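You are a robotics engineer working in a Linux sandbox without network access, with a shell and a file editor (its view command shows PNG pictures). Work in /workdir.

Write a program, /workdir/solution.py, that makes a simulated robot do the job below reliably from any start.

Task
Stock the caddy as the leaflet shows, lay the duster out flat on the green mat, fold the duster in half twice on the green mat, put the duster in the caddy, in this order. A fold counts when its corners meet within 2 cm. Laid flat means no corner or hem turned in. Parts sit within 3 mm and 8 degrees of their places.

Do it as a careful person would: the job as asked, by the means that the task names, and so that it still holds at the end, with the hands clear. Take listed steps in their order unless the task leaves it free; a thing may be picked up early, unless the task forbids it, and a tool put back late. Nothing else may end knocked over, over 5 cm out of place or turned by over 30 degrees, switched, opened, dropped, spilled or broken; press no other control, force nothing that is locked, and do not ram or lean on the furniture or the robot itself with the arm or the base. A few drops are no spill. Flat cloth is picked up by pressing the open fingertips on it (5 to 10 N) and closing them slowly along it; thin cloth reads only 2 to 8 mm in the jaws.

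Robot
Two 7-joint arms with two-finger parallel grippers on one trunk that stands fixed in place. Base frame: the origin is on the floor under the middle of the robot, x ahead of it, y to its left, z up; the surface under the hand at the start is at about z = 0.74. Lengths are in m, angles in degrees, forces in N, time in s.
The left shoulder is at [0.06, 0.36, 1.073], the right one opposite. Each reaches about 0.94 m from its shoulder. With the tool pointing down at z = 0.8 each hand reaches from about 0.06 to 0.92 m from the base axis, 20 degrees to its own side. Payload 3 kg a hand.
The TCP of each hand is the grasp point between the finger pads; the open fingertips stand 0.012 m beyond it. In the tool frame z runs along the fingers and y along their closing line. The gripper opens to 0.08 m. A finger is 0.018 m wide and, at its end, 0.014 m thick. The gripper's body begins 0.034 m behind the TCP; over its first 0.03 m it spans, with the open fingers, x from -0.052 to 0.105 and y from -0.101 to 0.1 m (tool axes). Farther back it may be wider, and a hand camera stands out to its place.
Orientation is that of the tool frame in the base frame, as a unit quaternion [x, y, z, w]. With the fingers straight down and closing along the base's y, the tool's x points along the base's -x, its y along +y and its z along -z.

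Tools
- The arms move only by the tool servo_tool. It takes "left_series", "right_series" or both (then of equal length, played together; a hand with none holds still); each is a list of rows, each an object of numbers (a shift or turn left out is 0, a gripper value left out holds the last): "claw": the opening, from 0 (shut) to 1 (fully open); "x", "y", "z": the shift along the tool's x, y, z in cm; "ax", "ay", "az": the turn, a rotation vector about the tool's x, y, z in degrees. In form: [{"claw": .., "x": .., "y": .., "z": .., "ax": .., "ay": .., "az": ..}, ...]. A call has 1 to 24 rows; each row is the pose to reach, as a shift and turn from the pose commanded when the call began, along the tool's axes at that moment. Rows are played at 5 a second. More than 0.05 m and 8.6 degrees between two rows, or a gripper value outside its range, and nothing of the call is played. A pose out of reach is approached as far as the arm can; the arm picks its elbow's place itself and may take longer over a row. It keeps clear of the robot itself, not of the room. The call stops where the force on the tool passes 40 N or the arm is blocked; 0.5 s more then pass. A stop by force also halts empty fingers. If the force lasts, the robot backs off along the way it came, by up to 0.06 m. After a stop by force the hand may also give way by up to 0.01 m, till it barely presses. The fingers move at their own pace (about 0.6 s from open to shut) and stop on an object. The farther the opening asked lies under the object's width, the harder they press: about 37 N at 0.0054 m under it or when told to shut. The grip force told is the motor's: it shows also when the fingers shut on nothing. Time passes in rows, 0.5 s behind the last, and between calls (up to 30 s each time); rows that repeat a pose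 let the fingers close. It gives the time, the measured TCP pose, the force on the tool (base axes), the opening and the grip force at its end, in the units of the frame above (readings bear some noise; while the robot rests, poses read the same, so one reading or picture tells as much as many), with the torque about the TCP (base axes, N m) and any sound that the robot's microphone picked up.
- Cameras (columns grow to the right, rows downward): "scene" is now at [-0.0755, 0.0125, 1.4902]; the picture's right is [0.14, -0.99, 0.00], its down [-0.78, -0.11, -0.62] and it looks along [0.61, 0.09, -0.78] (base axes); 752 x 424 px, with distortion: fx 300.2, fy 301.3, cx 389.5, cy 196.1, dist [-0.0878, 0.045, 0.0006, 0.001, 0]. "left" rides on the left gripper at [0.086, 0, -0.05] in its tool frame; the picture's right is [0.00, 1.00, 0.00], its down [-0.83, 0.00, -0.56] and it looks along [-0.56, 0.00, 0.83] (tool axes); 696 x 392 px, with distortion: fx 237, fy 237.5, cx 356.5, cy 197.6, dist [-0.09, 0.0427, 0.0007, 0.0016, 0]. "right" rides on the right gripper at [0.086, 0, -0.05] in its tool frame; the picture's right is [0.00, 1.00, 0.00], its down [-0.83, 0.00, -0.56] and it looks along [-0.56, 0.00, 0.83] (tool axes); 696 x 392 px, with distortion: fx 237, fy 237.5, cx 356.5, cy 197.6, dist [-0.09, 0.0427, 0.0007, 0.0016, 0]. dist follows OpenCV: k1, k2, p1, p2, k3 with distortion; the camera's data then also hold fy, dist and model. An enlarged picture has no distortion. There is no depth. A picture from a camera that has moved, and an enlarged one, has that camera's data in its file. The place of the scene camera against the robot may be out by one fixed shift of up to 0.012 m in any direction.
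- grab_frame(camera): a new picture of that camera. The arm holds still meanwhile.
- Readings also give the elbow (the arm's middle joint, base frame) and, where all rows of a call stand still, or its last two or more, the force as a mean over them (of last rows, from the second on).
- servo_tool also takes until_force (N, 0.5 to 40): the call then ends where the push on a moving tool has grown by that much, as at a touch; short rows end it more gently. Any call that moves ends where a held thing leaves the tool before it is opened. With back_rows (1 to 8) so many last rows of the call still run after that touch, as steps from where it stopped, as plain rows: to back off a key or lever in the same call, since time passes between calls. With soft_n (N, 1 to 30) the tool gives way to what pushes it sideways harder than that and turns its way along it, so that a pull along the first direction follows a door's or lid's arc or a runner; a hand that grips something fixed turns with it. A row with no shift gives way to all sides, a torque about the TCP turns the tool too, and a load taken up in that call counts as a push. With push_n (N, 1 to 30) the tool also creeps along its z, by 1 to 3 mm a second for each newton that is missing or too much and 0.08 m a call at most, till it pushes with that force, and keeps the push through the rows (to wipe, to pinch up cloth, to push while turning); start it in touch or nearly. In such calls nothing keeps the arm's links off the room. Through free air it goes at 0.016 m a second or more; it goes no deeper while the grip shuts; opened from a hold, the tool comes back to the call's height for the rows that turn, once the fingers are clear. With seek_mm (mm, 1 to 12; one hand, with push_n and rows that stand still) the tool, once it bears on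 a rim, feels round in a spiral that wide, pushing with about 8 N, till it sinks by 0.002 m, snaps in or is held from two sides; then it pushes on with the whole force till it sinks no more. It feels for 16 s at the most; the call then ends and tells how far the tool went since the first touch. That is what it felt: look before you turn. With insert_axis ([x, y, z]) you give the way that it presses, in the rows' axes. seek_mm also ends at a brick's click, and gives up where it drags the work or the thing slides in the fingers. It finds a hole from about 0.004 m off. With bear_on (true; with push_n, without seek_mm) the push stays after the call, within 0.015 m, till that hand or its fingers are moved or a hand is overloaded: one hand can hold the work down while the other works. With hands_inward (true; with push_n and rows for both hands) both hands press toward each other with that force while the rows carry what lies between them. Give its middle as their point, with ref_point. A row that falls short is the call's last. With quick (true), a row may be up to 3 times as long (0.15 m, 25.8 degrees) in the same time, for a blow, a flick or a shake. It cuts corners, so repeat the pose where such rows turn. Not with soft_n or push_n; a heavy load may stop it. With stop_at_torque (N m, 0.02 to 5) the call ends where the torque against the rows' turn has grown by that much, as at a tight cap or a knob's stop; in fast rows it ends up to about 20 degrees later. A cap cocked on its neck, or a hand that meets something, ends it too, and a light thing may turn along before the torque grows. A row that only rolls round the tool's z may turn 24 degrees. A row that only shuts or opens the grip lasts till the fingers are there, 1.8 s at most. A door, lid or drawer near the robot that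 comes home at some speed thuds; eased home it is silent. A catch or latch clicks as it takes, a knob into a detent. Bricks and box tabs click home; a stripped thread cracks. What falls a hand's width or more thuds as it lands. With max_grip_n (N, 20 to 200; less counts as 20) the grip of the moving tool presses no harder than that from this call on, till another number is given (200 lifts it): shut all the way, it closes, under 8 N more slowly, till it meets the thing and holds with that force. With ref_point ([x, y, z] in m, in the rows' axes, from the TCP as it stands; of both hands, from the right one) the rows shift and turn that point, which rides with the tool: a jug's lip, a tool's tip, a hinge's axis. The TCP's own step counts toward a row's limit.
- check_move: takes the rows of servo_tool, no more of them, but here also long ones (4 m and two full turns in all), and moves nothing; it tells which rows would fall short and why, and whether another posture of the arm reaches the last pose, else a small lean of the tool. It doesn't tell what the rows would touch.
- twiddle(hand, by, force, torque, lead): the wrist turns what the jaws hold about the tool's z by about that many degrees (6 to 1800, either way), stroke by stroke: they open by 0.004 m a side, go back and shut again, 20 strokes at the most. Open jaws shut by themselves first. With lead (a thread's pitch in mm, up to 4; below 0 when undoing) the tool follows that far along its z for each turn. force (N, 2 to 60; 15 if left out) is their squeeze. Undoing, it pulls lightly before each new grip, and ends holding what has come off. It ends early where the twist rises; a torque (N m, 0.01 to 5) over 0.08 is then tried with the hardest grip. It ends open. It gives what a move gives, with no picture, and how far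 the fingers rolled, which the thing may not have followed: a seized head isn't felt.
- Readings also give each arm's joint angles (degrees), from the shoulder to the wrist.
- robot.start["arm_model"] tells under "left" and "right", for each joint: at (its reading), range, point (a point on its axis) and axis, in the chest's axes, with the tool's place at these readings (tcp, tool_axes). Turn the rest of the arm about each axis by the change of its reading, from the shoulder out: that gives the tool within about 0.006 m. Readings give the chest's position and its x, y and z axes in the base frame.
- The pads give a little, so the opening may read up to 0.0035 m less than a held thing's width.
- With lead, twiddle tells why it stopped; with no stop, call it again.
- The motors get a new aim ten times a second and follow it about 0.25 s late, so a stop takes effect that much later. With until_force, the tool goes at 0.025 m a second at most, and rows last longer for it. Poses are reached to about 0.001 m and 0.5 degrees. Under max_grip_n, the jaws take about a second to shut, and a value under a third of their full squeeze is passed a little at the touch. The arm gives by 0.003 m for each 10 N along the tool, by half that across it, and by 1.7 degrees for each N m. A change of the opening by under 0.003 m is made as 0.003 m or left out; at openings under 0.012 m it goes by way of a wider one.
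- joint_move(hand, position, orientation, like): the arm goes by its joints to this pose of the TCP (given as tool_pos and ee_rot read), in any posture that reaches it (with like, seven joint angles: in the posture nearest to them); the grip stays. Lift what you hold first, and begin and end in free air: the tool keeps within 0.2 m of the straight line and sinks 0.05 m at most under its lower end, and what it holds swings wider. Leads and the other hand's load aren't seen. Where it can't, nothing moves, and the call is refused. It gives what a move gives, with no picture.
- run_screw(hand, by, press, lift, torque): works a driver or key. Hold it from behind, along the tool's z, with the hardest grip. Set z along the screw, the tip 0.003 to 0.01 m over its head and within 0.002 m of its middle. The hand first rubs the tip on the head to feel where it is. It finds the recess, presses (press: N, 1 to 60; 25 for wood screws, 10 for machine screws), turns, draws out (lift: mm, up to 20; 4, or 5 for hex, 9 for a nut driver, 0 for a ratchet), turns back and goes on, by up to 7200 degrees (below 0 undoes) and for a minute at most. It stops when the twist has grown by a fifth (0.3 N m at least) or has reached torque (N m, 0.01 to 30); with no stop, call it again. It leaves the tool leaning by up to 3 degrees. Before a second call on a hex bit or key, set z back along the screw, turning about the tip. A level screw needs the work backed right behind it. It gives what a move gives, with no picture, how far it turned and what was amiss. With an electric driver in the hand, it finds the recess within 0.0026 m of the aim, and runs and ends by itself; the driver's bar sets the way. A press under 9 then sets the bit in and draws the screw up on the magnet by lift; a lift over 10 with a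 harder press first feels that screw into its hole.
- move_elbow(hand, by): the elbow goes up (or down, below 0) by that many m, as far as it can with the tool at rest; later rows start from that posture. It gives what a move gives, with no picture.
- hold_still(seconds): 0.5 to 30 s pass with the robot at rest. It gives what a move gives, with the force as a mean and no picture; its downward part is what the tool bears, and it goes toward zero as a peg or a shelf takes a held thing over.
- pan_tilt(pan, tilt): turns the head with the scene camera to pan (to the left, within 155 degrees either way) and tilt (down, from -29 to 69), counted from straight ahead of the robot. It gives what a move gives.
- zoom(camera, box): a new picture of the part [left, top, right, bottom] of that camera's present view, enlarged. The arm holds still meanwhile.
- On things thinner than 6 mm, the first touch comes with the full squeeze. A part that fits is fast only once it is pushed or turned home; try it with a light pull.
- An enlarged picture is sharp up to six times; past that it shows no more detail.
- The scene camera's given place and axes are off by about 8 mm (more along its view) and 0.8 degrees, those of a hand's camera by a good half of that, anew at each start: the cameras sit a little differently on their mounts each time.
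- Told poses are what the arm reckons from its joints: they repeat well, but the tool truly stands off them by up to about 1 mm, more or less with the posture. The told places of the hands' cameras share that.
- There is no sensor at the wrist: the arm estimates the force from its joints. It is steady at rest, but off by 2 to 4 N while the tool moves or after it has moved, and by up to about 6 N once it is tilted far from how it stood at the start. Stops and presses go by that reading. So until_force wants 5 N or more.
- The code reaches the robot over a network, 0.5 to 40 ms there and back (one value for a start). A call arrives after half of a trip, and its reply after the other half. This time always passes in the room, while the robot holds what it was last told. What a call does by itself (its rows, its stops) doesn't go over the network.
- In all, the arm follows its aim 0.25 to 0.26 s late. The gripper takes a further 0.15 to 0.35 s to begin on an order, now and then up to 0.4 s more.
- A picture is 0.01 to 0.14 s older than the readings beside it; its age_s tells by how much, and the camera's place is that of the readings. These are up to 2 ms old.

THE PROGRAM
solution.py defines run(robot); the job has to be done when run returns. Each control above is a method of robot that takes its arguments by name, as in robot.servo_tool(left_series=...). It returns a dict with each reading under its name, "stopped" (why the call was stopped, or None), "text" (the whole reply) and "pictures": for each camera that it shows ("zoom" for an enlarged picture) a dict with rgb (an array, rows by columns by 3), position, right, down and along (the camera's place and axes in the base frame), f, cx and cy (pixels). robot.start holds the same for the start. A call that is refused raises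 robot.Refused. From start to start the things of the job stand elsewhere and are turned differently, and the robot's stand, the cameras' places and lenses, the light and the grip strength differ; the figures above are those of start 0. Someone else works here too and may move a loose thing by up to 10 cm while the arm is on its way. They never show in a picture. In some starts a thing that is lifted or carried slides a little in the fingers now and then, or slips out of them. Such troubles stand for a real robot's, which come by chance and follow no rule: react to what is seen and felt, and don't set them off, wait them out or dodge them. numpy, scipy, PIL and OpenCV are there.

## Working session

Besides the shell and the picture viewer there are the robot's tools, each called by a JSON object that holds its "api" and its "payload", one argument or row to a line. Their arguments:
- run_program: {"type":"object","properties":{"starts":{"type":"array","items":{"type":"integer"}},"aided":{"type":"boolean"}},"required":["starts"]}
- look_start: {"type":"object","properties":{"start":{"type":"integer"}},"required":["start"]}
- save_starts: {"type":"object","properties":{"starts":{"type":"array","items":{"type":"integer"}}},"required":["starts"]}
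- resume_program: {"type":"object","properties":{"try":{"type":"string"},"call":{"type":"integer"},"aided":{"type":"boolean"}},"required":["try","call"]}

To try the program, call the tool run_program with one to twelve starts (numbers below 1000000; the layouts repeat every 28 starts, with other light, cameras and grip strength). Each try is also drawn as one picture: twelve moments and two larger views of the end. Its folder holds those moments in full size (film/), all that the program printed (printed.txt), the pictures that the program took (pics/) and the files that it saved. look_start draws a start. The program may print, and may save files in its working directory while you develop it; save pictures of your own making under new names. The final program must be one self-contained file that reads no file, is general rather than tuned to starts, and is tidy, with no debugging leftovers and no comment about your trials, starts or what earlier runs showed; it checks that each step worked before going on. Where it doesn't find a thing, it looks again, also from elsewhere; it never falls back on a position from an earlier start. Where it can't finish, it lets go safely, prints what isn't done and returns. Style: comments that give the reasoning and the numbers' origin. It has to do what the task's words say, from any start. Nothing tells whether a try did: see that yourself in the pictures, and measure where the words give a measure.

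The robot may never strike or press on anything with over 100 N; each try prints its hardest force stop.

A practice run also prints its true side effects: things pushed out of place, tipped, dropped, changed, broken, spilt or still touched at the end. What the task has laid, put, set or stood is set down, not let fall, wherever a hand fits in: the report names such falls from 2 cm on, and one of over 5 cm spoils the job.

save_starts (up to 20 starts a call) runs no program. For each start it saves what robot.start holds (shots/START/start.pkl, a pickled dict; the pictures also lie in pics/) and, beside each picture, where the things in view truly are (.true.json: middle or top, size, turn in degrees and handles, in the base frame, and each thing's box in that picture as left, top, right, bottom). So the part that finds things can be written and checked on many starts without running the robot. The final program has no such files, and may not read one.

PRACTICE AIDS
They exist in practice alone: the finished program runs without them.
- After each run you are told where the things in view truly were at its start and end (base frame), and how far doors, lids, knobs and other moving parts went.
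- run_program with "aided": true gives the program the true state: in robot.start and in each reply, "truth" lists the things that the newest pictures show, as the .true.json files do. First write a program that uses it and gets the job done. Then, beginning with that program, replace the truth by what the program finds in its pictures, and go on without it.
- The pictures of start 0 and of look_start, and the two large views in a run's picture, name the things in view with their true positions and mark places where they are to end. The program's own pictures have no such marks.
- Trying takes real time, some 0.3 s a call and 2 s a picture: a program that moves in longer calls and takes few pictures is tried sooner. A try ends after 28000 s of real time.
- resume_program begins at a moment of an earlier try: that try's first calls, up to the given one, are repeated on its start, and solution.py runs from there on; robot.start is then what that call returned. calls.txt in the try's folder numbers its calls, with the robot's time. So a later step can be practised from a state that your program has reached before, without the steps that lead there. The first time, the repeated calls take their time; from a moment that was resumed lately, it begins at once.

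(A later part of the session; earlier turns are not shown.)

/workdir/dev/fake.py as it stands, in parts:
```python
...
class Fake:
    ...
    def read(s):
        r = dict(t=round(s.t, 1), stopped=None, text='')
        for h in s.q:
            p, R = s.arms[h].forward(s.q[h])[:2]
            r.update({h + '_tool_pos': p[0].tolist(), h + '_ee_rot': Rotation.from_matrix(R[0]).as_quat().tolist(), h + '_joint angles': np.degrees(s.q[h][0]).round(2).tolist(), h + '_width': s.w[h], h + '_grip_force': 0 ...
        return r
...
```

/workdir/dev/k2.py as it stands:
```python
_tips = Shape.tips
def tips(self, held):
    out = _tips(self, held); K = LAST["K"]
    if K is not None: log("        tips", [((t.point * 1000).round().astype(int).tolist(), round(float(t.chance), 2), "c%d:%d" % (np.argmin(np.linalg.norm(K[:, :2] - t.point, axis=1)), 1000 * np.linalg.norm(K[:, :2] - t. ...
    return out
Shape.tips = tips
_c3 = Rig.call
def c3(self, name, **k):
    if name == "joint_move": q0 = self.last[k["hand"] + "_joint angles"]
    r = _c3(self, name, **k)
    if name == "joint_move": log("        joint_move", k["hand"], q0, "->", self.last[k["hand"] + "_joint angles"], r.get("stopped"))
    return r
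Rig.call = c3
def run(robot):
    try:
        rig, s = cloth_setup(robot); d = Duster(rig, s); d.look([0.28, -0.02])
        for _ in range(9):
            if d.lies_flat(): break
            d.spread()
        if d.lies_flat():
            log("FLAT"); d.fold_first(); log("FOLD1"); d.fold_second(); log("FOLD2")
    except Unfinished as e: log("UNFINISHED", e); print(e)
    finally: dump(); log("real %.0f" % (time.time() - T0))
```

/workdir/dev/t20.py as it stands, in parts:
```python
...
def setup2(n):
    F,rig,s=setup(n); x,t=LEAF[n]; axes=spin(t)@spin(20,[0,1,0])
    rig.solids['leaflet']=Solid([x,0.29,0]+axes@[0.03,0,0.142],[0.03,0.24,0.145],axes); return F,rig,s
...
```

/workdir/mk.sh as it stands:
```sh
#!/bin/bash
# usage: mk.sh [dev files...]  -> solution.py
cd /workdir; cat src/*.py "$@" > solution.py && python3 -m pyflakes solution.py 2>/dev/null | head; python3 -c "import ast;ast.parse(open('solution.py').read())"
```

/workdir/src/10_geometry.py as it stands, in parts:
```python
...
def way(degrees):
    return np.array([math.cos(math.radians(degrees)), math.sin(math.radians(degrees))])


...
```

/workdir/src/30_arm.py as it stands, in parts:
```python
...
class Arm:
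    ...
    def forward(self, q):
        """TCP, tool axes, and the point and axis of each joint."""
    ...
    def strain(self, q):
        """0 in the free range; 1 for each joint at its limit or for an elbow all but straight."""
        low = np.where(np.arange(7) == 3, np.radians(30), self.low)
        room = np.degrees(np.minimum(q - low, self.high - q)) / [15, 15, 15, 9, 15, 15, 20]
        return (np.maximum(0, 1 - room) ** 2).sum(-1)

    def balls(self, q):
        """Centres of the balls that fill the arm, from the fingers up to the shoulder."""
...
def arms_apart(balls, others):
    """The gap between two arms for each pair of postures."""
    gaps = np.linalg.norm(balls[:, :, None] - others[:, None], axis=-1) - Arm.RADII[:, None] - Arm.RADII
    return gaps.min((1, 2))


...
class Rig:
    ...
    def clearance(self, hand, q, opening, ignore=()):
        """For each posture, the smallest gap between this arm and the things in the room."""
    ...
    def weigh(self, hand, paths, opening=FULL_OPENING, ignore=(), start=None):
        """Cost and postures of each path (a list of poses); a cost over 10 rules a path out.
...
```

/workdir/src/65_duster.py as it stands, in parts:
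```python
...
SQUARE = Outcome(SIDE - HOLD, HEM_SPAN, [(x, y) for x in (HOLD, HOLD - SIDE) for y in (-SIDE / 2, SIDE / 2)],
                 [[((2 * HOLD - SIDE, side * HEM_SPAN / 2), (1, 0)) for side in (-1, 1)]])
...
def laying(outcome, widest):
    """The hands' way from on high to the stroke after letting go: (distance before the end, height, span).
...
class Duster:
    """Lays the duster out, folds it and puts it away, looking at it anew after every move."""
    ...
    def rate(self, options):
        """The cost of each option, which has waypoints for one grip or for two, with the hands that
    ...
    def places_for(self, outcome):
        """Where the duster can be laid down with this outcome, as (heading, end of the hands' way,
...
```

```bash
cd /workdir && cat src/45_caddy.py src/50_parts.py
```

```text
# ------------------------------------------------------------------------ caddy and leaflet

class Caddy:
    """Where the caddy stands. Its own x runs from the tray to the row of holes."""

    TRAY_MIDDLE, TRAY_HALF = np.array([-0.025, 0.0]), np.array([0.097, 0.099])

    def __init__(self, middle, turn):
        self.middle, self.turn = np.array(middle, float), turn

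    def place(self, local, z):
        local = np.asarray(local)
        xy = self.middle + local @ spin(self.turn)[:2, :2].T
        return np.concatenate([xy, np.full(local.shape[:-1] + (1,), z)], -1)

    def hole(self, part):
        return self.place([HOLE_ROW, part.hole], RIM)

    def solids(self):
        """The rack with the holes, and the tray's three other walls."""
        pieces = {"rack": ([HOLE_ROW, 0], [0.028, CADDY_HALF[1]]), "near wall": ([0.003 - CADDY_HALF[0], 0], [0.003, CADDY_HALF[1]]),
                  "left wall": ([0, CADDY_HALF[1] - 0.003], [CADDY_HALF[0], 0.003]),
                  "right wall": ([0, 0.003 - CADDY_HALF[1]], [CADDY_HALF[0], 0.003])}
        return {name: Solid(self.place(middle, RIM / 2), at(half, RIM / 2), spin(self.turn)) for name, (middle, half) in pieces.items()}

    def local(self, points):
        return (np.asarray(points)[..., :2] - self.middle) @ spin(self.turn)[:2, :2]

    def in_tray(self, points, margin=0.0):
        return (np.abs(self.local(points) - self.TRAY_MIDDLE) < self.TRAY_HALF - margin).all(-1)

    def walls(self, points, margin=0.0):
        """Which of the places are on the wood round the tray."""
        return (np.abs(self.local(points)) < CADDY_HALF + margin).all(-1) & ~self.in_tray(points, margin)

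    def floor(self, points):
        """The height at which a thing would rest at each of these places."""
        on_mat = (np.abs(np.asarray(points)[..., :2]) < MAT_HALF).all(-1)
        return np.select([self.in_tray(points), self.walls(points), on_mat], [FELT, RIM, MAT_TOP], 0.0)

    @classmethod
    def pattern(cls, local):
        """1 where the top of the caddy is wood, 0 in the tray, in the holes and around it."""
        wood = (np.abs(local) < CADDY_HALF).all(-1) & ~(np.abs(local - cls.TRAY_MIDDLE) < cls.TRAY_HALF).all(-1)
        for part in PARTS:
            wood &= np.linalg.norm(local - [HOLE_ROW, part.hole], axis=-1) > girth(part) + PLAY
        return wood.astype(np.float32)


def woodness(rgb):
    """High on the caddy's lit top; low in its holes, on felt, table and mat."""
    return np.clip(rgb[..., 0] - np.maximum(rgb[..., 2], 0.8 * rgb[..., 1]), 0, 45)


def caddy_in(views):
    """The caddy's rough place, by matching the pattern of its top; None if it isn't in view."""
    step = 0.003
    grid = level_grid([0.03, 0.25], [0.33, 0.42], RIM, step)
    total, count = np.zeros((2,) + grid.shape[:2], np.float32)
    for view in views:
        rgb, seen = view.colours(grid)
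        total += np.minimum(woodness(rgb) / 20, 1) * seen
        count += seen
    image = total / np.maximum(count, 1)
    local = level_grid([0, 0], 0.15, 0, step)[..., :2]
    best = 0.45, None
    for turn in np.arange(-40, 41, 2.0):
        pattern = Caddy.pattern(local @ spin(turn)[:2, :2])
        match = cv2.matchTemplate(image, pattern, cv2.TM_CCOEFF) / (pattern.var() * pattern.size)
        i, j = np.unravel_index(np.argmax(match), match.shape)
        if match[i, j] > best[0]:
            best = match[i, j], Caddy(grid[i + len(local) // 2, j + len(local) // 2, :2], turn)
    return best[1]


def refine_caddy(caddy, view, empty, hidden=None):
    """The caddy's exact place from the rims of its empty holes and the edges of the rack round
    them; None if these aren't where `caddy` has them. `hidden` tells which points are covered."""
    local, outward = [], []
    for part in empty:
        half = girth(part) + PLAY
        for angle in np.arange(0, 360, 15.0):
            out, edge = way(angle), way(angle) * half
            if part.square:
                out = way(90 * round(angle / 90))
                edge = out * half + leftward(out) * wrap(angle, 90) / 60 * half
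            local.append([HOLE_ROW, part.hole] + edge)
            outward.append(-out)
    for s in np.linspace(-1, 1, 15):
        local += [[CADDY_HALF[0], 0.095 * s], [0.072, 0.085 * s], [0.1 + 0.02 * s, -CADDY_HALF[1]]]
        outward += [[1, 0], [-1, 0], [0, -1]]
    local, outward = np.array(local), np.array(outward, float)
    for reach in (0.005, 0.003, 0.002):
        points, normals = caddy.place(local, RIM), np.c_[outward, np.zeros(len(local))] @ spin(caddy.turn).T
        offsets = edge_offsets(view, points, normals, reach, woodness, 10, run=0.0008)
        free = view.pixels(points)[1] & (True if hidden is None else ~hidden(points))
        found = np.isfinite(offsets) & free
        if found.sum() < max(20, 0.3 * free.sum()):
            return None
        arms = points[found, :2] - caddy.middle
        slopes = np.c_[normals[found, :2], np.radians(arms[:, 0] * normals[found, 1] - arms[:, 1] * normals[found, 0])]
        fit = least_squares(lambda x: np.r_[soften((slopes @ x - offsets[found]) / (reach / 6)), x / [0.005, 0.005, 1]],
                            np.zeros(3), x_scale=[0.001, 0.001, 0.3])
        caddy = Caddy(caddy.middle + fit.x[:2], caddy.turn + fit.x[2])
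    return caddy if np.median(np.abs(slopes @ fit.x - offsets[found])) < 0.0005 else None


def locate_caddy(rig, hand, views, empty):
    """Find the caddy in these views (or new ones), and measure it from close above its holes."""
    for target, distance in (([0.02, 0.33, 0], 0.38), ([0.02, 0.2, 0], 0.42), ([0.05, 0.36, 0], 0.42)):
        caddy = caddy_in(views) if views else None
        if caddy:
            view = look_from(rig, [hand], caddy.place([HOLE_ROW, 0], RIM), 0.24)
            caddy = refine_caddy(caddy, view, empty)
        if caddy:
            return caddy
        views = [look_from(rig, [hand], target, distance)]
    raise Unfinished("the caddy can't be found")


def leaflet_in(views):
    """The leaflet's board as a solid, from the line where its white foot meets the table.

    The board is 0.42 wide and 0.265 high, and leans back by 20 degrees. None if no such line shows."""
    def whiteness(points):
        total, count = np.zeros((2,) + points.shape[:-1])
        for view in views:
            rgb, seen = view.colours(points)
            total += np.clip(rgb.min(-1) / view.grey.min() - 1, 0, 0.25) * seen
            count += seen
        return total / np.maximum(count, 1)

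    slope = np.array([math.tan(math.radians(20)), 0, 1])
    x, turn, y = np.meshgrid(np.arange(0.15, 0.38, 0.002), np.arange(-12, 13.0), np.linspace(-0.16, 0.16, 25), indexing="ij")
    foot = np.stack([x - y * np.tan(np.radians(turn)), 0.29 + y, 0 * x], -1)
    step = (whiteness(foot + 0.006 * slope + [0.001, 0, 0]) - whiteness(foot - [0.004, 0, 0])).mean(-1)
    i, j = np.unravel_index(np.argmax(step), step.shape)
    if step[i, j] < 0.06:
        return None
    axes = spin(turn[i, j, 0]) @ spin(20, [0, 1, 0])
    return Solid([x[i, j, 0], 0.29, 0] + axes @ [0.03, 0, 0.142], [0.03, 0.24, 0.145], axes)


# ------------------------------------------------------------------------- seeing the parts

class Placed:
    """A part somewhere: the middle of its foot, its axes (the third runs from foot to top), and
    how deep it stands in a hole."""

    def __init__(self, part, foot, axes=np.eye(3), sunk=0.0):
        self.part, self.foot, self.axes, self.sunk = part, np.array(foot, float), axes, sunk
        self.score = 0.0

    def point(self, height):
        return self.foot + height * self.axes[:, 2]

    def moved(self, old, new):
        """The part once the tool that holds it has gone from the old pose to the new."""
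        turn = new[1] @ old[1].T
        return Placed(self.part, new[0] + turn @ (self.foot - old[0]), turn @ self.axes)

    def upright(self):
        return self.axes[2, 2] > 0.9

    def solids(self):
        """Body and cap, each drawn out over the shoulder between them."""
        ends = [0] + [low for low, *_ in self.part.sections[1:]] + [stature(self.part)]
        return {(self.part.name, i): Solid(self.point((low + high) / 2), [half, half, (high - low) / 2], self.axes, not self.part.square)
                for i, (low, high, (_, _, half, _)) in enumerate(zip(ends, ends[1:], self.part.sections))}

    def hull(self, margin=0.0):
        """Rings of points round the part."""
        return self.foot + np.array([at(way(angle) * (girth(self.part) + margin), z) for angle in range(0, 360, 45)
                                     for z in np.linspace(-margin, stature(self.part) + margin, 5)]) @ self.axes.T

    def covers(self, view, points, margin=0.003):
        """Which of the points show within the part's outline in this view."""
        outline = cv2.convexHull(view.pixels(self.hull(margin))[0].astype(np.float32))
        return np.array([cv2.pointPolygonTest(outline, tuple(uv), False) >= 0 for uv in view.pixels(points)[0]])


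def outline(part, eye, square):
    """The part's outline from `eye`, in its own frame: points, the ways out, and the colours inside."""
    normals = np.array([at(way(angle), 0) for angle in range(0, 360, 3)])
    points, outward, colours = [], [], []
    for low, high, half, colour in part.sections:
        ring = normals * half
        if square:
            # A superellipse is close to this square with its rounded edges.
            ring = ring / (np.abs(normals) ** 9).sum(1, keepdims=True) ** (1 / 9)
        tangents = np.roll(ring, -1, 0) - np.roll(ring, 1, 0)
        facing = (np.cross(tangents, UP) * (eye - ring))[:, :2].sum(1) > 0
        edges = [(ring[i] + z * UP, UP, normals[i]) for i in np.flatnonzero(facing != np.roll(facing, 1))
                 for z in np.linspace(low + 0.003, high - 0.003, max(3, round((high - low) / 0.005)))]
        for z, end in [(low, -1)] + [(high, 1)] * (high == stature(part)):
            # An end that faces the eye shows its far rim against the background, else its near rim.
            rim = np.flatnonzero(facing != ((eye[2] - z) * end > 0))
            bevel = (0.0008 if square else 0.0003) * (z == 0 or end > 0)
            edges += [(ring[i] + z * UP - bevel * (normals[i] + end * UP), tangents[i], normals[i] + end * UP)
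                      for i in rim if i % 4 == 0]
        for point, tangent, out in edges:
            across = unit(np.cross(tangent, point - eye))
            points.append(point)
            outward.append(across * np.sign(across @ out))
            colours.append(colour)
    return np.array(points), np.array(outward), colours


def difference(a, b):
    """How much two sets of shades differ. A change of hue counts double."""
    light = (b - a).mean(-1)
    return np.hypot(light, 2 * np.linalg.norm(b - a - light[..., None], axis=-1))


def contrast(a, b):
    """From 0 to 1; a half for shades that differ by a quarter."""
    return 1 - 0.25 / (difference(a, b) + 0.25)


def part_scores(part, view, feet, axis):
    """How well the part would fit the view with its foot at each of these places; NaN if unseen.

    Its colours have to show on its front and on its upper end, and have to end at its outline."""
    axis = np.broadcast_to(axis, feet.shape)
    toward = view.position - feet
    toward = toward - (toward * axis).sum(-1, keepdims=True) * axis
    toward /= np.linalg.norm(toward, axis=1, keepdims=True) + 1e-9
    axes = np.stack([toward, np.cross(axis, toward), axis], 1)
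    upright = axis[0, 2] > 0.9
    points, outward, colours = outline(part, np.array([0.17, 0, 0.3] if upright else [0.3, 0, 0.03]), False)
    terms, seen = [], []

    def sample(local, image):
        values, shown = view.colours(feet[:, None] + np.asarray(local) @ axes, image)
        seen.append(shown.all(1))
        return values

    for low, high, half, colour in part.sections:
        # Near the foot and towards their sides, the glossy parts take on the grey of the table.
        front = [at(half * way(angle), z) for angle in (-35, 0, 35) for z in np.linspace(max(low, 0.015), high, 6)[1:-1]]
        mine = np.flatnonzero([c == colour for c in colours])[::2]
        inside, outside = (sample(points[mine] + step * outward[mine], view.shades) for step in (-0.0025, 0.003))
        terms += [sample(front, view.likeness(colour)).mean(1), contrast(inside, outside).mean(1) / 0.75,
                  1 - 0.8 * sample(points[mine] + 0.003 * outward[mine], view.likeness(colour)).mean(1) * (colour != WHITE)]
    if upright:
        # The upper end may catch the light or lie in the hand's shadow.
        top = [at(0.6 * half * way(angle), high) for angle in range(0, 360, 60)]
        terms.append(0.1 + 0.9 * np.max([sample(top, view.likeness(shade)) for shade in part.top], 0).mean(1))
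    return np.where(np.all(seen, 0), np.prod(terms, 0) ** (2 / len(terms)), np.nan)


def agreed(scores):
    """One score from those of several views. A part may be half hidden in one, so the best counts
    double; a place that only one view shows counts less, since a picture of the part may be there."""
    count = np.isfinite(scores).sum(0)
    scores = np.nan_to_num(scores)
    return (scores.sum(0) + 0.5 * scores.max(0)) / (np.maximum(count, min(1.5, len(scores))) + 0.5)


def edges_of(placed, view):
    """The part's outline in this view: points from its foot and the ways out, in the table's axes."""
    points, outward, _ = outline(placed.part, (view.position - placed.foot) @ placed.axes, placed.part.square)
    points, outward = points @ placed.axes.T, outward @ placed.axes.T
    shown = view.pixels(placed.foot + points)[1] & (points @ placed.axes[:, 2] >= placed.sunk - 0.001)
    return points[shown], outward[shown]


def shifted(placed, move):
    """The part after a shift and a turn (a rotation vector) about its foot."""
    return Placed(placed.part, placed.foot + move[:3], Rotation.from_rotvec(move[3:]).as_matrix() @ placed.axes, placed.sunk)


def fit_part(placed, views, freedoms, reaches=(0.003, 0.002, 0.0015, 0.001, 0.001)):
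    """Draw the part's outline onto the nearest edges in the views.

    Each freedom is a move of the size that is to be expected. The score tells the share of the
    outline that has found an edge."""
    freedoms, gone = np.array(freedoms, float), np.zeros(len(freedoms))
    for reach in reaches:
        slopes, offsets, weights = [], [], []
        for view in views:
            points, outward = edges_of(placed, view)
            steps = np.linspace(-reach, reach, 41)
            blur = max(reach / 5, 1.2 * length(placed.foot - view.position) / view.focal[0])
            inside, outside = (view.colours(placed.foot + points[:, None] + outward[:, None] * (steps + side)[:, None], view.shades)[0]
                               for side in (-blur, blur))
            strength = difference(inside, outside)
            best = np.argmax(strength * (1 - 0.5 * (steps / reach) ** 2), 1)
            slopes.append(np.c_[outward, np.cross(points, outward)] @ freedoms.T)
            offsets.append(steps[best])
            weights.append(np.clip(strength[np.arange(len(best)), best] / 0.15 - 0.3, 0, 1))
        slopes, offsets, weights = map(np.concatenate, (slopes, offsets, weights))
        if len(offsets) < 20:
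            return shifted(placed, np.zeros(6))
        x = least_squares(lambda x: np.r_[0.5 * weights * soften((slopes @ x - offsets) / (reach / 4)), gone + x], 0 * gone).x
        placed, gone = shifted(placed, x @ freedoms), gone + x
    placed.score = np.mean(weights * (np.abs(slopes @ x - offsets) < 0.0005))
    return placed


def settle(placed, views):
    """The exact place of a part at rest, and for the square one its turn."""
    if placed.upright():
        freedoms = np.diag([0.005, 0.005, 0.0005, 0, 0, 0.3])[[0, 1, 2, 5] if placed.part.square else [0, 1, 2]]
        starts = [Placed(placed.part, placed.foot, spin(turn), placed.sunk) for turn in range(0, 90, 18 if placed.part.square else 90)]
        return max((fit_part(start, views, freedoms) for start in starts), key=lambda fitted: fitted.score)
    # A fallen part may rest with one end on something.
    across = np.cross(UP, placed.axes[:, 2])
    freedoms = np.r_[np.diag([0.005, 0.005, 0.002, 0, 0, 0.15])[[0, 1, 2, 5]], [np.r_[0, 0, 0, 0.06 * across]]]
    return fit_part(placed, views, freedoms, (0.005, 0.004, 0.003, 0.002, 0.0015, 0.001, 0.001))


def lying(direction):
    """The axes of a part that lies with its top towards this heading."""
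    return spin(direction) @ spin(90, [0, 1, 0])


def find_part(part, views, caddy, centre, half, others, fallen=False):
    """The best place for the part, upright or fallen, within `half` of the centre and off the others.

    The likeliest places by colour are each fitted to the edges. The score is the product of both
    measures: over 0.35 for the part itself, and under 0.25 for other things."""
    spots = level_grid(centre, half, 0, 0.003).reshape(-1, 3)
    spots[:, 2] = caddy.floor(spots)

    def showing(points, colours):
        likely = np.max([np.prod(view.colours(points, view.likeness(colour)), 0) for view in views for colour in colours], 0)
        return likely >= min(0.3, likely.max())

    if fallen:
        # Look for the section that stands out more from the table.
        low, high, _, colour = max(part.sections, key=lambda section: difference(np.log(section[3]), 0))
        spots = spots + girth(part) * UP
        spots = spots[showing(spots + girth(part) * 0.7 * UP, [colour])]
        spots = spots[::1 + len(spots) // 2500]
        turns = np.array([lying(direction) for direction in range(0, 360, 12)])
        feet = (spots[:, None] - turns[:, :, 2] * (low + high) / 2).reshape(-1, 3)
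        axes = np.tile(turns, (len(spots), 1, 1))
    else:
        holes = np.array([at(caddy.hole(host), FELT) for host in PARTS if girth(host) >= girth(part)])
        feet = np.r_[spots, holes[(np.abs(holes[:, :2] - centre[:2]) <= half).all(1)]]
        feet = feet[showing(feet + stature(part) * UP, part.top)]
        axes = np.tile(np.eye(3), (len(feet), 1, 1))
    scores = agreed(np.array([part_scores(part, view, feet, axes[:, :, 2]) for view in views]))
    for solid in (solid for placed in others for solid in placed.solids().values()):
        scores *= solid.distance(feet + axes[:, :, 2] * stature(part) / 2) > girth(part) / 2
    found = []
    while len(found) < 4 and (not found or scores.max() > 0.2):
        i = np.argmax(scores)
        placed = settle(Placed(part, feet[i], axes[i], 0 if fallen else caddy.floor(feet[i]) - feet[i, 2]), views)
        placed.score *= scores[i]
        found.append(placed)
        scores[np.linalg.norm(feet - feet[i], axis=1) < 0.015] = 0
    return max(found, key=lambda placed: placed.score)


def find_in_hand(expected, view, R, doubt):
    """Where the part is between the fingers, if known to about `doubt`. The pads keep it in their
    plane, but it may have slid along them or swung round the closing line, the tool's y."""
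    pivot = expected.point(expected.part.grip)
    swing, rock = (np.r_[np.cross(axis, expected.foot - pivot), axis] for axis in (R[:, 1], R[:, 0]))
    down, forward = np.r_[-expected.axes[:, 2], 0, 0, 0], np.r_[np.cross(R[:, 1], expected.axes[:, 2]), 0, 0, 0]
    small = [np.r_[doubt * R[:, 1], 0, 0, 0], doubt * forward, 0.005 * rock]
    best = fit_part(expected, [view], small + [0.0003 * down, 0.006 * swing], np.array([3, 2, 1.5, 1, 1]) * min(doubt / 2, 0.001))
    to_beat = best.score + 0.1
    if to_beat < 0.92:
        for slide, angle in itertools.product((0, 0.004, 0.008, 0.013, -0.004), (0, -5, 5, -11, 11, -18, 18)):
            turn = spin(angle, R[:, 1])
            start = Placed(expected.part, pivot + turn @ (expected.foot + slide * down[:3] - pivot), turn @ expected.axes)
            fitted = fit_part(start, [view], small + [0.003 * down, 0.06 * swing])
            if fitted.score > to_beat:
                best, to_beat = fitted, fitted.score
    return best
```

```bash
cd /workdir && cat src/55_stock.py; cat dev/t21.py dev/tiles.py
```

```text
# ------------------------------------------------------------------------ stocking the caddy

class Stocking:
    """Puts the parts in their holes one after the other, and keeps track of where they all are."""

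    FIELD = np.array([0.04, 0.37]), np.array([0.24, 0.19])   # middle and half size of the caddy's part of the table
    SURE = 0.3                                               # the least score of find_part that is believed
    CARRY = 0.1                                              # m/s: slow enough for a part that slips to land on its foot

    def __init__(self, rig, hand):
        self.rig, self.hand = rig, hand
        self.caddy, self.places, self.seated, self.views = None, {}, [], []

    def run(self):
        self.survey()
        for _ in range(30):
            if not self.empty():
                return
            part = self.empty()[0]
            if part.name not in self.places:
                self.search(part)
            placed = self.approach(self.places[part.name])
            if placed is None:
                done = False
            elif not placed.upright():
                done = self.stand_up(placed)
            elif placed.sunk > 0.01 and length(placed.foot[:2] - self.caddy.hole(part)[:2]) < 0.004:
                done = self.check_seat(part)
            else:
                done = self.take(placed) and self.insert(part) and self.check_seat(part)
            if not done:
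                self.survey()
        raise Unfinished("the %s won't go into its hole" % self.empty()[0].name)

    # What is where.

    def empty(self):
        return [part for part in PARTS if part not in self.seated]

    def note(self, placed):
        self.places[placed.part.name] = placed
        self.rig.solids.update(placed.solids())

    def forget(self, part):
        self.places.pop(part.name, None)
        for i in range(len(part.sections)):
            self.rig.solids.pop((part.name, i), None)

    def others(self, part):
        return [placed for placed in self.places.values() if placed.part != part]

    def set_caddy(self, caddy):
        self.caddy = caddy
        self.rig.solids.update(caddy.solids())
        for part in self.seated:
            self.note(Placed(part, at(caddy.hole(part), FELT), spin(caddy.turn), RIM - FELT))

    def look_over(self, middle, half):
        """Wide and enlarged views of a field from three sides, since parts hide each other."""
        wide, enlarged = [], []
        corners = [at(middle + half * [x, y], z) for x in (-1, 1) for y in (-1, 1) for z in (0, 0.09)]
        for side in (-90, 180, 90):
            wide.append(look_from(self.rig, [self.hand], at(middle, 0.02), 0.42, side + np.arange(-30, 31, 15), (0, 10), FULL_OPENING))
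            enlarged.append(self.rig.zoom(wide[-1], corners))
        return wide, enlarged

    def best_place(self, part, views, middle, half):
        """Upright if it is plainly seen so; else upright or fallen, whichever fits better."""
        placed = find_part(part, views, self.caddy, middle, half, self.others(part))
        if placed.score < 0.6:
            fallen = find_part(part, views, self.caddy, middle, half, self.others(part), fallen=True)
            placed = fallen if fallen.score > 1.15 * placed.score else placed
        return placed if placed.score > self.SURE else None

    def survey(self):
        rig = self.rig
        wide, self.views = self.look_over(self.FIELD[0], self.FIELD[1] - 0.03)
        rig.solids["leaflet"] = leaflet_in(wide) or rig.solids["leaflet"]
        self.set_caddy(locate_caddy(rig, self.hand, wide, self.empty()))
        for part in self.empty():
            self.forget(part)
        for part in self.empty():
            placed = self.best_place(part, self.views, *self.FIELD)
            if placed:
                self.note(placed)
        rig.solids.pop("unseen", None)

    def search(self, part):
        """Look for a part that the survey has missed: again, and then wherever it may have rolled."""
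        for middle in ([-0.08, 0.4], [0.16, 0.38], [0, 0.02], [0, 0.62], [0.28, 0.05]):
            middle, half = np.array(middle), np.array([0.2, 0.18])
            self.views = self.look_over(middle, half - 0.03)[1]
            placed = self.best_place(part, self.views, middle, half)
            if placed:
                return self.note(placed)
        raise Unfinished("the %s can't be found" % part.name)

    # Taking a part.

    @staticmethod
    def gape(part, room=0.007):
        return 2 * (girth(part) + room)

    def plan(self, placed):
        """The tool's axes for taking an upright part and for putting it in, with a posture for each."""
        rig, part, best = self.rig, placed.part, None
        own = [(part.name, i) for i in range(len(part.sections))]
        grip, seat = placed.point(part.grip), at(self.caddy.hole(part), FELT + part.grip)
        takes = heading(placed.axes[:, 0]) + np.arange(0, 360, 90 if part.square else 15)
        # The camera goes on the side of the empty holes, from where it sees into the hole.
        puts = self.caddy.turn + np.arange(-180, 1, 90 if part.square else 15)
        for lean in (0, -10, 10, -18, 18):
            take, q_take = rig.weigh(self.hand, [[(grip + rise * UP, downward(side, lean)) for rise in (0.07, 0.015, 0)] for side in takes],
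                                     self.gape(part), own + list(self.caddy.solids()))
            put, q_put = rig.weigh(self.hand, [[(seat + rise * UP, downward(side, lean)) for rise in (0.05, 0.015, 0)] for side in puts],
                                   self.gape(part, 0.004), own + list(self.caddy.solids()))
            cost = take[:, None] + put + 0.2 * np.abs(q_take[:, None, 0, 6] - q_put[:, 0, 6]) + 0.04 * abs(lean)
            cost += 20 * ((take[:, None] > 10) + (put > 10))
            i, j = np.unravel_index(np.argmin(cost), cost.shape)
            if best is None or cost[i, j] < best[0]:
                best = cost[i, j], (downward(takes[i], lean), q_take[i, 0]), (downward(puts[j], lean), q_put[j, 0])
        return best[1:]

    def approach(self, placed):
        """Measure the part from just above it. It may have been moved meanwhile, and so may its
        neighbours; then the hand goes on to where it is now. None if it isn't to be seen there."""
        rig, part = self.rig, placed.part
        for _ in range(4):
            if placed.upright():
                (R, posture), _ = self.grips = self.plan(placed)
                rig.travel(self.hand, (placed.point(stature(part)) - 0.05 * R[:, 2], R), posture, opening=self.gape(part))
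                view = rig.look(self.hand)
            else:
                view = look_from(rig, [self.hand], placed.point(stature(part) / 2), 0.2, opening=FULL_OPENING)
            seen = self.best_place(part, [rig.zoom(view, placed.hull(0.02))], placed.point(stature(part) / 2)[:2], np.full(2, 0.03))
            if seen is None or seen.score < 0.45 or seen.upright() != placed.upright():
                seen = self.best_place(part, [view], placed.foot[:2], np.full(2, 0.12))
            if seen is None:
                return None
            self.note(seen)
            settled = length(seen.foot - placed.foot) < 0.008 and seen.upright() == placed.upright()
            for neighbour in self.empty()[1:]:
                near = find_part(neighbour, [view], self.caddy, seen.foot[:2], np.full(2, 0.07), self.others(neighbour))
                known = self.places.get(neighbour.name)
                if near.score > 0.55 and (known is None or length(near.foot - known.foot) > 0.012):
                    self.note(near)
                    settled = False
            placed = seen
            if settled:
                return placed
        return None

    def holds(self, part):
        """The pads give by up to 3.5 mm, and the thinnest place that is gripped is a cap."""
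        return 2 * part.sections[-1][2] - 0.0045 < self.rig.opening(self.hand) < 2 * girth(part) + 0.003

    def grasp(self, placed, pose):
        """Close the fingers on the part at this pose, lift it clear of the caddy and keep hold of it."""
        rig, hand, part = self.rig, self.hand, placed.part
        above = at(pose[0], max(pose[0][2] + 0.03, placed.hull()[:, 2].max() + TIP + 0.012))
        if rig.glide({hand: [(above, pose[1])]}, 0.15, self.gape(part)) or rig.glide({hand: [pose]}, 0.025, ease=1, until_force=12):
            return self.let_go(part)
        rig.set_opening([hand], 0, 6)
        if not self.holds(part):
            return self.let_go(part)
        self.forget(part)
        p, R = rig.pose(hand)
        # The fingers centre the part between them.
        self.held = Placed(part, placed.foot + R[:, 1] * (R[:, 1] @ (p - placed.foot)), placed.axes).moved((p, R), (np.zeros(3), np.eye(3)))
        rig.loads[hand] = self.held.hull()
        rig.glide({hand: [(p + (max(placed.sunk, 0) + 0.03) * UP, R)]}, self.CARRY)
        return self.holds(part) or self.let_go(part)

    def take(self, placed):
        R = self.grips[0][0]
        if placed.part.square:
            R = spin(wrap(heading(placed.axes[:, 0]) - heading(R[:, 0]), 90)) @ R
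        return self.grasp(placed, (placed.point(placed.part.grip), R))

    def let_go(self, part, room=0.004):
        """Open a little, so as not to touch the neighbours, and rise. Always False."""
        rig, hand = self.rig, self.hand
        rig.set_opening([hand], max(self.gape(part, room), rig.opening(hand)), 5)
        rig.loads[hand] = np.zeros((0, 3))
        p, R = rig.pose(hand)
        rig.glide({hand: [(at(p, max(p[2] + 0.02, 0.14)), R)]}, 0.15)
        return False

    # Putting it in.

    def in_hand(self):
        return self.held.moved((np.zeros(3), np.eye(3)), self.rig.pose(self.hand))

    def tool_for(self, foot):
        """The tool's pose at which the held part stands upright with its foot there."""
        held, (p, R) = self.in_hand(), self.rig.pose(self.hand)
        turn = Rotation.align_vectors([UP], [held.axes[:, 2]])[0].as_matrix()
        if held.part.square:
            turn = spin(wrap(self.caddy.turn - heading(turn @ held.axes[:, 0]), 90)) @ turn
        return foot + turn @ (p - held.foot), turn @ R

    def measure(self, part, doubt):
        """Find the held part and its hole in one picture, so that the camera's errors cancel."""
        rig, hand = self.rig, self.hand
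        expected, hole = self.in_hand(), self.caddy.hole(part)
        wide = rig.look(hand)
        view = rig.zoom(wide, np.r_[expected.hull(0.01), hole + 0.04 * level_grid([0, 0], 1, 0, 1).reshape(-1, 3)])
        opening, view.opening = view.opening, FULL_OPENING   # the part hides the fingers, not they the part
        held = find_in_hand(expected, view, rig.pose(hand)[1], doubt)
        self.held = held.moved(rig.pose(hand), (np.zeros(3), np.eye(3)))
        rig.loads[hand], view.opening = self.held.hull(), opening
        caddy = refine_caddy(self.caddy, view, self.empty(), lambda points: held.covers(view, points))
        if caddy:
            self.set_caddy(caddy)
        return caddy is not None

    def insert(self, part):
        rig, hand = self.rig, self.hand
        for _ in range(3):
            R, posture = self.grips[1]
            rig.travel(hand, (self.caddy.hole(part) + 0.022 * UP - R @ self.held.foot, R), posture, speed=self.CARRY)
            if not self.holds(part):
                return self.let_go(part)
            if self.measure(part, 0.002):
                break
            # The caddy isn't where it stood: find it again, and plan anew for that place.
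            self.set_caddy(locate_caddy(rig, hand, [], self.empty()))
            self.grips = self.grips[0], self.replan(part)
        # Errors lie mostly along the camera's line of sight, so later tries are staggered that way.
        for k, nudge in enumerate((0, 0, 0.0012, -0.0012, 0.0024, -0.0024)):
            rig.glide({hand: [self.tool_for(self.caddy.hole(part) + 0.007 * UP)]}, 0.05)
            if not self.holds(part):
                return self.let_go(part)
            self.measure(part, 0.001)
            foot = self.caddy.hole(part) + nudge * at(unit(rig.pose(hand)[1][:2, 0]), 0)
            rig.glide({hand: [self.tool_for(foot + 0.003 * UP)]}, 0.05, ease=1, rest=1)
            rig.glide({hand: [self.tool_for(at(foot, FELT - 0.003))]}, 0.012, ease=1, until_force=6)
            if not self.holds(part):
                return self.let_go(part)
            depth = RIM - self.in_hand().foot[2]
            if depth > 0.019:
                self.let_go(part)
                return True
            if depth < 0.005:
                # It stands on the rim, which tells how high its foot is in the hand.
                self.held.foot += rig.pose(hand)[1].T @ (0.7 * depth * UP)
            p, R = rig.pose(hand)
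            rig.glide({hand: [(p + (depth + 0.004) * UP, R)]}, 0.05)
        self.put_down(part)
        return False

    def replan(self, part):
        """The tool's axes and posture for putting the held part into its hole, at the lean it has."""
        lean = math.degrees(math.asin(self.held.axes[0, 2]))
        turns = [downward(side, lean) for side in self.caddy.turn + np.arange(-180, 1, 90 if part.square else 15)]
        seat = at(self.caddy.hole(part), FELT + part.grip)
        cost, q = self.rig.weigh(self.hand, [[(seat + rise * UP, R) for rise in (0.05, 0)] for R in turns], self.gape(part, 0.004),
                                 list(self.caddy.solids()))
        return turns[np.argmin(cost)], q[np.argmin(cost), 0]

    def check_seat(self, part):
        """See that the part stands in its hole, all the way down."""
        rig = self.rig
        expected = Placed(part, at(self.caddy.hole(part), FELT), spin(self.caddy.turn), RIM - FELT)
        view = rig.zoom(rig.look(self.hand), expected.hull(0.01))
        fitted = fit_part(expected, [view], np.diag([0.002, 0.002, 0.002, 0, 0, 0])[:3])
        if fitted.score < 0.5 or length(fitted.foot - expected.foot) > 0.005:
            return False
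        self.seated.append(part)
        self.set_caddy(self.caddy)
        return True

    # A part that has fallen over or is held badly is stood on the mat, and taken anew from there.

    def put_down(self, part):
        rig, hand = self.rig, self.hand
        foot = np.array([-0.05, 0.08, MAT_TOP])
        p, R = self.tool_for(foot)
        rig.travel(hand, (p + 0.03 * UP, R), speed=self.CARRY)
        self.set_on_foot(part, foot)

    def set_on_foot(self, part, foot):
        """Lower the held part till it touches, open, and draw the fingers back along themselves."""
        rig, hand = self.rig, self.hand
        if not self.holds(part):
            return self.let_go(part)
        rig.glide({hand: [self.tool_for(foot + 0.012 * UP)]}, 0.05)
        rig.glide({hand: [self.tool_for(foot - 0.008 * UP)]}, 0.012, ease=1, until_force=5)
        self.note(Placed(part, at(self.in_hand().foot, foot[2]), spin(heading(rig.pose(hand)[1][:, 1]))))
        rig.set_opening([hand], self.gape(part, 0.015), 5)
        rig.loads[hand] = np.zeros((0, 3))
        p, R = rig.pose(hand)
        back = p - 0.05 * R[:, 2]
        rig.glide({hand: [(back, R), (at(back, 0.18), R), (at(back, 0.2), downward(heading(R[:, 1]) + 90))]}, 0.15)
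        return True

    def stand_up(self, placed):
        """Take a fallen part from above with the camera at its top end, and tip the hand up by a
        quarter turn, till it points nearly level and the part is upright."""
        rig, hand, part = self.rig, self.hand, placed.part
        own = [(part.name, i) for i in range(len(part.sections))]
        side, floor = heading(placed.axes[:, 2]), placed.foot[2] - girth(part)
        options = [(height, lean) for height in (0.8, 0.65, 0.95) for lean in (-15, -22, -8)]
        poses = []
        for height, lean in options:
            p, R = placed.point(height * part.sections[0][1]), downward(side, lean)
            poses.append((at(p, max(p[2], floor + 0.0165)), R))
        cost, q = rig.weigh(hand, [[(p + 0.06 * UP, R), (p, R)] for p, R in poses], self.gape(part, 0.005), own)
        best = np.argmin(cost + 0.2 * np.arange(len(cost)))
        (height, lean), pose = options[best], poses[best]
        rig.travel(hand, (pose[0] + 0.06 * UP, pose[1]), q[best, 0], opening=self.gape(part))
        if not self.grasp(placed, pose):
            return False
        spots = list(itertools.product((-0.09, 0, 0.09), (0.08, -0.02), range(0, 360, 20)))
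        paths = [[(np.array([x, y, 0.13]), downward(side, lean + turn)) for turn in (0, 30, 60, 90)]
                 + [(np.array([x, y, MAT_TOP + height * part.sections[0][1]]), downward(side, lean + 90))] for x, y, side in spots]
        cost, q = rig.weigh(hand, paths, self.gape(part, 0.015))
        arm = rig.arms[hand]
        cost += 300 * np.maximum(0, 0.015 - (arm.balls(q[:, -1])[:, 8:, 2] - arm.RADII[8:]).min(1))
        best = np.argmin(cost + rig.effort(hand, q[:, 0]))
        rig.travel(hand, paths[best][0], q[best, 0], speed=self.CARRY)
        if self.holds(part):
            rig.glide({hand: paths[best][1:-1]}, self.CARRY)
        return self.set_on_foot(part, at(spots[best], MAT_TOP))
exec(open('/workdir/dev/offline.py').read())
import time, fake
def setup(n):
    F=fake.Fake(n,S); rig=Rig(F); rig.set_frame(*truth_frame(n)); keep_out(rig); rig.solids.pop('unseen')
    s=Stocking(rig,'left'); s.seated=list(PARTS); s.set_caddy(Caddy([0.01,0.306],0)); return F,rig,s
if __name__=='__main__':
  for n in map(int,sys.argv[1:]):
    F,rig,s=setup(n); print('layout',n,[rig.arms[h].shoulder.round(2) for h in HANDS])
    xs=np.arange(-0.16,0.25,0.04); ys=np.arange(0.16,-0.17,-0.04)
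    for z in (0.0175,0.30):
      for side in (90,0):
        print(' z',z,'side',side,'(closing along %s)'%('x' if side==90 else 'y'),' left | right ; cols x',xs.round(2))
        for y in ys:
            row=''
            for h in HANDS:
                c=np.min([rig.weigh(h,[[(np.array([x,y,z]),downward(side+f))] for x in xs],0.04)[0] for f in (0,180)],0)
                row+=' '.join('%3d'%min(99,v) for v in c)+'   | '
            print('  y %5.2f '%y,row)
import sys,glob,cv2,numpy as np
run=sys.argv[1]; rows=[]; W=int(sys.argv[2]); 
for n in sys.argv[3:]:
    ims=[cv2.resize(cv2.imread(f),(W,W),interpolation=cv2.INTER_AREA) for f in sorted(glob.glob('/workdir/runs/%s_start%s/t[0-9][0-9].jpg'%(run,n)))]
    if ims: cv2.putText(ims[0],n,(3,W-6),0,.7,(255,255,255),2)
    rows.append(ims)
c=min(max(map(len,rows)),2000//W); rows=[r[i:i+c] for r in rows for i in range(0,max(1,len(r)),c)]
out=np.zeros((W*len(rows),W*c,3),np.uint8)
for i,r in enumerate(rows):
    for j,im in enumerate(r): out[i*W:i*W+W,j*W:j*W+W]=im
cv2.imwrite('/workdir/view/m.png',out)
```

```bash
cd /workdir && ./mk.sh dev/dbg.py dev/k0.py dev/k2.py; time python3 dev/t20.py 0 23 4 2>&1 | cut -c1-250
```

```text
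0
   plan 0.33 cost 0.0 (150, [0.0, 0.0], 0.0) [('right', [208.0, -22.0], -108, [-130.0, 75.0])] 2.6s
   plan 0.19 cost 0.0 (60, [0.0, -0.02], 0.3) [('left', [-143.0, 83.0], 63, [-90.0, 133.0]), ('right', [145.0, -84.0], -120, [177.0, -21.0])] 5.3s
   plan 0.23 cost 2.1 (168, [0.0, -0.009], 0.5) [('right', [-40.0, -89.0], 151, [-125.0, -94.0]), ('left', [187.0, -31.0], 85, [-80.0, 119.0])] 5.3s
   plan 0.23 cost 5.9 (168, [0.0, -0.009], 0.5) [('right', [94.0, -141.0], -102, [-125.0, -94.0]), ('left', [139.0, 73.0], 78, [-80.0, 119.0])] 4.5s
  sq True
   fold cost 5.5 [('right', [93.0, -140.0], -102, [-125.0, -94.0]), ('left', [139.0, 73.0], 78, [-80.0, 119.0])]
   fold cost 0.2 [('left', [-37.0, 119.0], -12, [-82.0, -96.0])]
  t 198.099999999998 []
23
   plan 0.33 cost 0.0 (45, [0.0, 0.0], 0.2) [('left', [208.0, -22.0], -108, [106.0, 106.0])] 2.4s
   plan 0.19 cost 5.3 (180, [0.04, 0.04], 1.8) [('left', [117.0, 116.0], 138, [-48.0, 194.0]), ('right', [-118.0, -118.0], -45, [-47.0, -114.0])] 5.1s
   plan 0.23 cost 7.2 (180, [0.027, 0.018], 0.3) [('right', [120.0, 40.0], -89, [-78.0, -91.0]), ('left', [-33.0, 207.0], 160, [-78.0, 127.0])] 5.6s
   plan 0.23 cost 7.5 (180, [0.027, 0.018], 0.3) [('left', [120.0, 40.0], -89, [-78.0, 127.0]), ('right', [-44.0, -128.0], 159, [-78.0, -91.0])] 4.3s
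   plan 0.19 cost 5.3 (180, [0.04, 0.04], 1.8) [('left', [-33.0, 207.0], 160, [-48.0, 194.0]), ('right', [-44.0, -128.0], 159, [-47.0, -114.0])] 3.4s
   plan 0.23 cost 7.1 (180, [0.027, 0.018], 0.3) [('left', [-62.0, 149.0], -90, [-78.0, 127.0]), ('right', [-62.0, -69.0], -90, [-78.0, -91.0])] 4.4s
   plan 0.23 cost 8.6 (180, [0.027, 0.018], 0.3) [('left', [-51.0, -79.0], 180, [-78.0, 127.0]), ('right', [166.0, -79.0], 0, [-78.0, -91.0])] 4.4s
   plan 0.23 cost 7.1 (180, [0.027, 0.018], 0.3) [('left', [166.0, 162.0], -178, [-78.0, 127.0]), ('right', [177.0, -80.0], -136, [-78.0, -91.0])] 4.6s
   plan 0.23 cost 7.4 (180, [0.027, 0.018], 0.3) [('left', [-65.0, -69.0], 90, [-78.0, 127.0]), ('right', [177.0, -80.0], 44, [-78.0, -91.0])] 4.3s
   plan 0.23 cost 7.2 (180, [0.027, 0.018], 0.3) [('left', [-65.0, 149.0], 89, [-78.0, 127.0]), ('right', [-62.0, -80.0], -45, [-78.0, -91.0])] 4.4s
   plan 0.19 cost 5.3 (180, [0.04, 0.04], 1.8) [('left', [166.0, 162.0], -178, [-48.0, 194.0]), ('right', [-62.0, -80.0], -45, [-47.0, -114.0])] 3.2s
  sq False
   fold cost 9.5 [('right', [176.0, -69.0], -90, [-47.0, -69.0]), ('left', [176.0, 149.0], 90, [-47.0, 149.0])]
   fold cost 7.3 [('left', [-5.0, 157.0], 0, [-5.0, -62.0])]
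  t 167.09999999999926 []
4
   plan 0.33 cost 0.0 (150, [0.0, 0.0], 0.0) [('right', [208.0, -22.0], -108, [-130.0, 75.0])] 2.3s
   plan 0.19 cost 0.0 (60, [0.0, -0.02], 5.2) [('left', [-143.0, 83.0], 63, [-90.0, 133.0]), ('right', [145.0, -84.0], -120, [177.0, -21.0])] 4.7s
   plan 0.23 cost 9.6 (258, [0.0, 0.0], 0.2) [('right', [-40.0, -89.0], 151, [85.0, -125.0]), ('left', [-103.0, 137.0], 39, [-128.0, -80.0])] 4.9s
   plan 0.19 cost 0.2 (60, [0.0, -0.02], 5.2) [('right', [187.0, -31.0], -95, [177.0, -21.0]), ('left', [-103.0, 137.0], 39, [-90.0, 133.0])] 3.3s
   plan 0.23 cost 9.5 (258, [0.0, 0.0], 0.2) [('left', [-163.0, -84.0], 150, [-128.0, -80.0]), ('right', [26.0, -193.0], 150, [85.0, -125.0])] 4.1s
   plan 0.23 cost 9.6 (258, [0.0, 0.0], 0.2) [('right', [145.0, 13.0], 150, [85.0, -125.0]), ('left', [-44.0, 122.0], 150, [-128.0, -80.0])] 4.2s
   plan 0.23 cost 9.5 (258, [0.0, 0.0], 0.2) [('right', [24.0, -196.0], 152, [85.0, -125.0]), ('left', [-172.0, -79.0], 104, [-128.0, -80.0])] 4.1s
   plan 0.23 cost 9.6 (258, [0.0, 0.0], 0.2) [('right', [154.0, 8.0], 104, [85.0, -125.0]), ('left', [-53.0, 128.0], -165, [-128.0, -80.0])] 4.2s
   plan 0.19 cost 0.7 (60, [0.0, -0.02], 5.2) [('right', [24.0, -196.0], 152, [177.0, -21.0]), ('left', [-53.0, 128.0], 15, [-90.0, 133.0])] 3.2s
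  sq False
   fold cost 0.8 [('left', [-162.0, -83.0], 150, [-51.0, 110.0]), ('right', [26.0, -192.0], 150, [138.0, 1.0])]
   fold cost 0.0 [('right', [-79.0, 78.0], -120, [111.0, -32.0])]
  t 197.399999999998 []
real	1m56.008s
user	1m51.050s
sys	0m1.072s
```

```bash
cd /workdir && cat > dev/t28.py <<'EOF'
exec(open('/workdir/dev/t20.py').read().split("for n in map")[0])
def detail(rig,picks):
    Q={}
    for h,path,q0 in picks:
        c,q=rig.weigh(h,[path],0.04); Q[h]=q[0]; arm=rig.arms[h]
        tcp=arm.forward(q[0])[0]
        print('  ',h,'pos',[(p*1000).round().astype(int).tolist() for p,R in path])
        print('     strain',(8*arm.strain(q[0])).round(1),'miss',(1000*np.linalg.norm(tcp-[p for p,R in path],axis=1)).round(0),'clear',(1000*rig.clearance(h,q[0],0.04)).round(0))
        k=np.argmax(arm.strain(q[0])); print('     q',np.degrees(q[0][k]).round())
    if len(picks)==2: print('   apart',(1000*arms_apart(rig.arms['left'].balls(Q['left']),rig.arms['right'].balls(Q['right']))).round())
if __name__=='__main__':
  for n in map(int,sys.argv[1:]):
    F,rig,s=setup2(n); d=Duster(rig,s); print(n,np.degrees(rig.arms['left'].low).round(),np.degrees(rig.arms['left'].high).round())
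    pl=d.places_for(SQUARE)
    best={}
    for direction,end,centre,pen in pl:
        steps=[(end-b*way(direction),z,sp) for b,z,sp in laying(SQUARE,0.26)]
        opt=[[(*(xy+side*sp/2*way(direction+90)),z,direction+90) for xy,z,sp in steps] for side in (-1,1)]
        best.setdefault(direction,[]).append((opt,centre,pen))
    for direction,v in best.items():
        c,p=d.rate([o for o,_,_ in v]); i=np.argmin(c); print(direction,'cost %.1f'%c[i],v[i][1],'pen %.1f'%v[i][2])
        if direction%90==0 and c[i]<30: detail(rig,p[i])
EOF
python3 dev/t28.py 23 4 2>&1 | cut -c1-220
```

```text
23 [-164.  -99. -164.    6. -164.  -33. -209.] [164.  99. 164. 174. 164. 179. 119.]
0 cost 67.9 [ 0.027 -0.036] pen 1.6
-6 cost 125.2 [ 0.009 -0.018] pen 2.8
6 cost 178.9 [ 0.009 -0.018] pen 6.5
-12 cost 113.7 [0.    0.009] pen 2.5
12 cost 223.4 [ 0.    -0.009] pen 20.1
90 cost 55.4 [-0.027  0.   ] pen 2.2
84 cost 65.8 [-0.009 -0.009] pen 9.0
96 cost 49.6 [-0.009 -0.018] pen 14.7
78 cost 80.8 [ 0.    -0.009] pen 4.5
102 cost 42.7 [ 0.    -0.009] pen 10.7
180 cost 7.1 [0.027 0.018] pen 0.3
   left pos [[202, 148, 310], [202, 127, 260], [162, 127, 230], [-33, 127, 36], [-58, 127, 18], [-78, 127, 18], [-103, 127, 18]]
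     strain [0.  0.  0.  0.  0.2 2.1 7.1] miss [0. 0. 0. 0. 0. 0. 0.] clear [92. 59. 86. 55. 39. 39. 39.]
     q [  3.  15.  -0. 173.  -0.  -9.  93.]
   right pos [[202, -112, 310], [202, -91, 260], [162, -91, 230], [-33, -91, 36], [-58, -91, 18], [-78, -91, 18], [-103, -91, 18]]
     strain [0. 0. 0. 0. 0. 0. 0.] miss [0. 0. 0. 0. 0. 0. 0.] clear [ 89.  67.  82. 100. 100. 100. 100.]
     q [ 39.  39.   0.  65.  -0.  76. -51.]
   apart [92. 51. 51. 51. 51. 51. 51.]
174 cost 14.9 [0.009 0.   ] pen 8.9
186 cost 107.7 [ 0.009 -0.009] pen 2.9
168 cost 7.4 [ 0.    -0.009] pen 0.5
192 cost 183.7 [ 0.    -0.009] pen 0.8
270 cost 182.0 [-0.018  0.   ] pen 20.2
264 cost 178.5 [-0.009 -0.018] pen 20.2
276 cost 179.5 [-0.009 -0.018] pen 20.2
258 cost 1119.0 [0.    0.009] pen 20.1
282 cost 163.9 [ 0.    -0.009] pen 20.1
4 [-164.  -99. -164.    6. -164.  -33. -209.] [164.  99. 164. 174. 164. 179. 119.]
0 cost 410.5 [0.018 0.036] pen 4.3
-6 cost 409.5 [0.    0.018] pen 20.2
6 cost 437.9 [-0.009  0.009] pen 20.1
-12 cost 461.2 [0.    0.009] pen 20.1
12 cost 421.5 [0.    0.009] pen 20.1
90 cost 92.7 [-0.027  0.036] pen 13.0
84 cost 81.7 [-0.009  0.018] pen 9.7
96 cost 185.2 [0.009 0.009] pen 20.1
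78 cost 61.1 [0.    0.009] pen 5.9
102 cost 777.8 [0.    0.009] pen 20.1
180 cost 732.6 [-0.018  0.   ] pen 20.2
174 cost 721.6 [-0.009  0.009] pen 20.1
186 cost 766.3 [-0.009  0.009] pen 20.1
168 cost 724.8 [0. 0.] pen 20.0
192 cost 804.5 [0.    0.009] pen 20.1
270 cost 24.3 [-0.027 -0.018] pen 1.7
   left pos [[-157, 157, 310], [-136, 157, 260], [-136, 117, 230], [-136, -78, 36], [-136, -103, 18], [-136, -123, 18], [-136, -148, 18]]
     strain [0. 0. 0. 0. 0. 0. 0.] miss [0. 0. 0. 0. 0. 0. 0.] clear [100. 100. 100. 100. 100. 100. 100.]
     q [52. 18.  0. 98.  0. 64.  7.]
   right pos [[103, 157, 310], [82, 157, 260], [82, 117, 230], [82, -78, 36], [82, -103, 18], [82, -123, 18], [82, -148, 18]]
     strain [0. 0. 0. 0. 0. 0. 0.] miss [0. 0. 0. 0. 0. 0. 0.] clear [100. 100. 100.  50.  21.   2.   1.]
     q [  3.   8.  -0. 112.  -0.  60.  48.]
   apart [68. 45. 36.  7.  7.  5.  3.]
264 cost 15.7 [-0.009  0.009] pen 6.3
276 cost 33.0 [0.    0.018] pen 12.5
258 cost 8.4 [0.    0.009] pen 2.0
282 cost 47.3 [0.    0.009] pen 13.6
```

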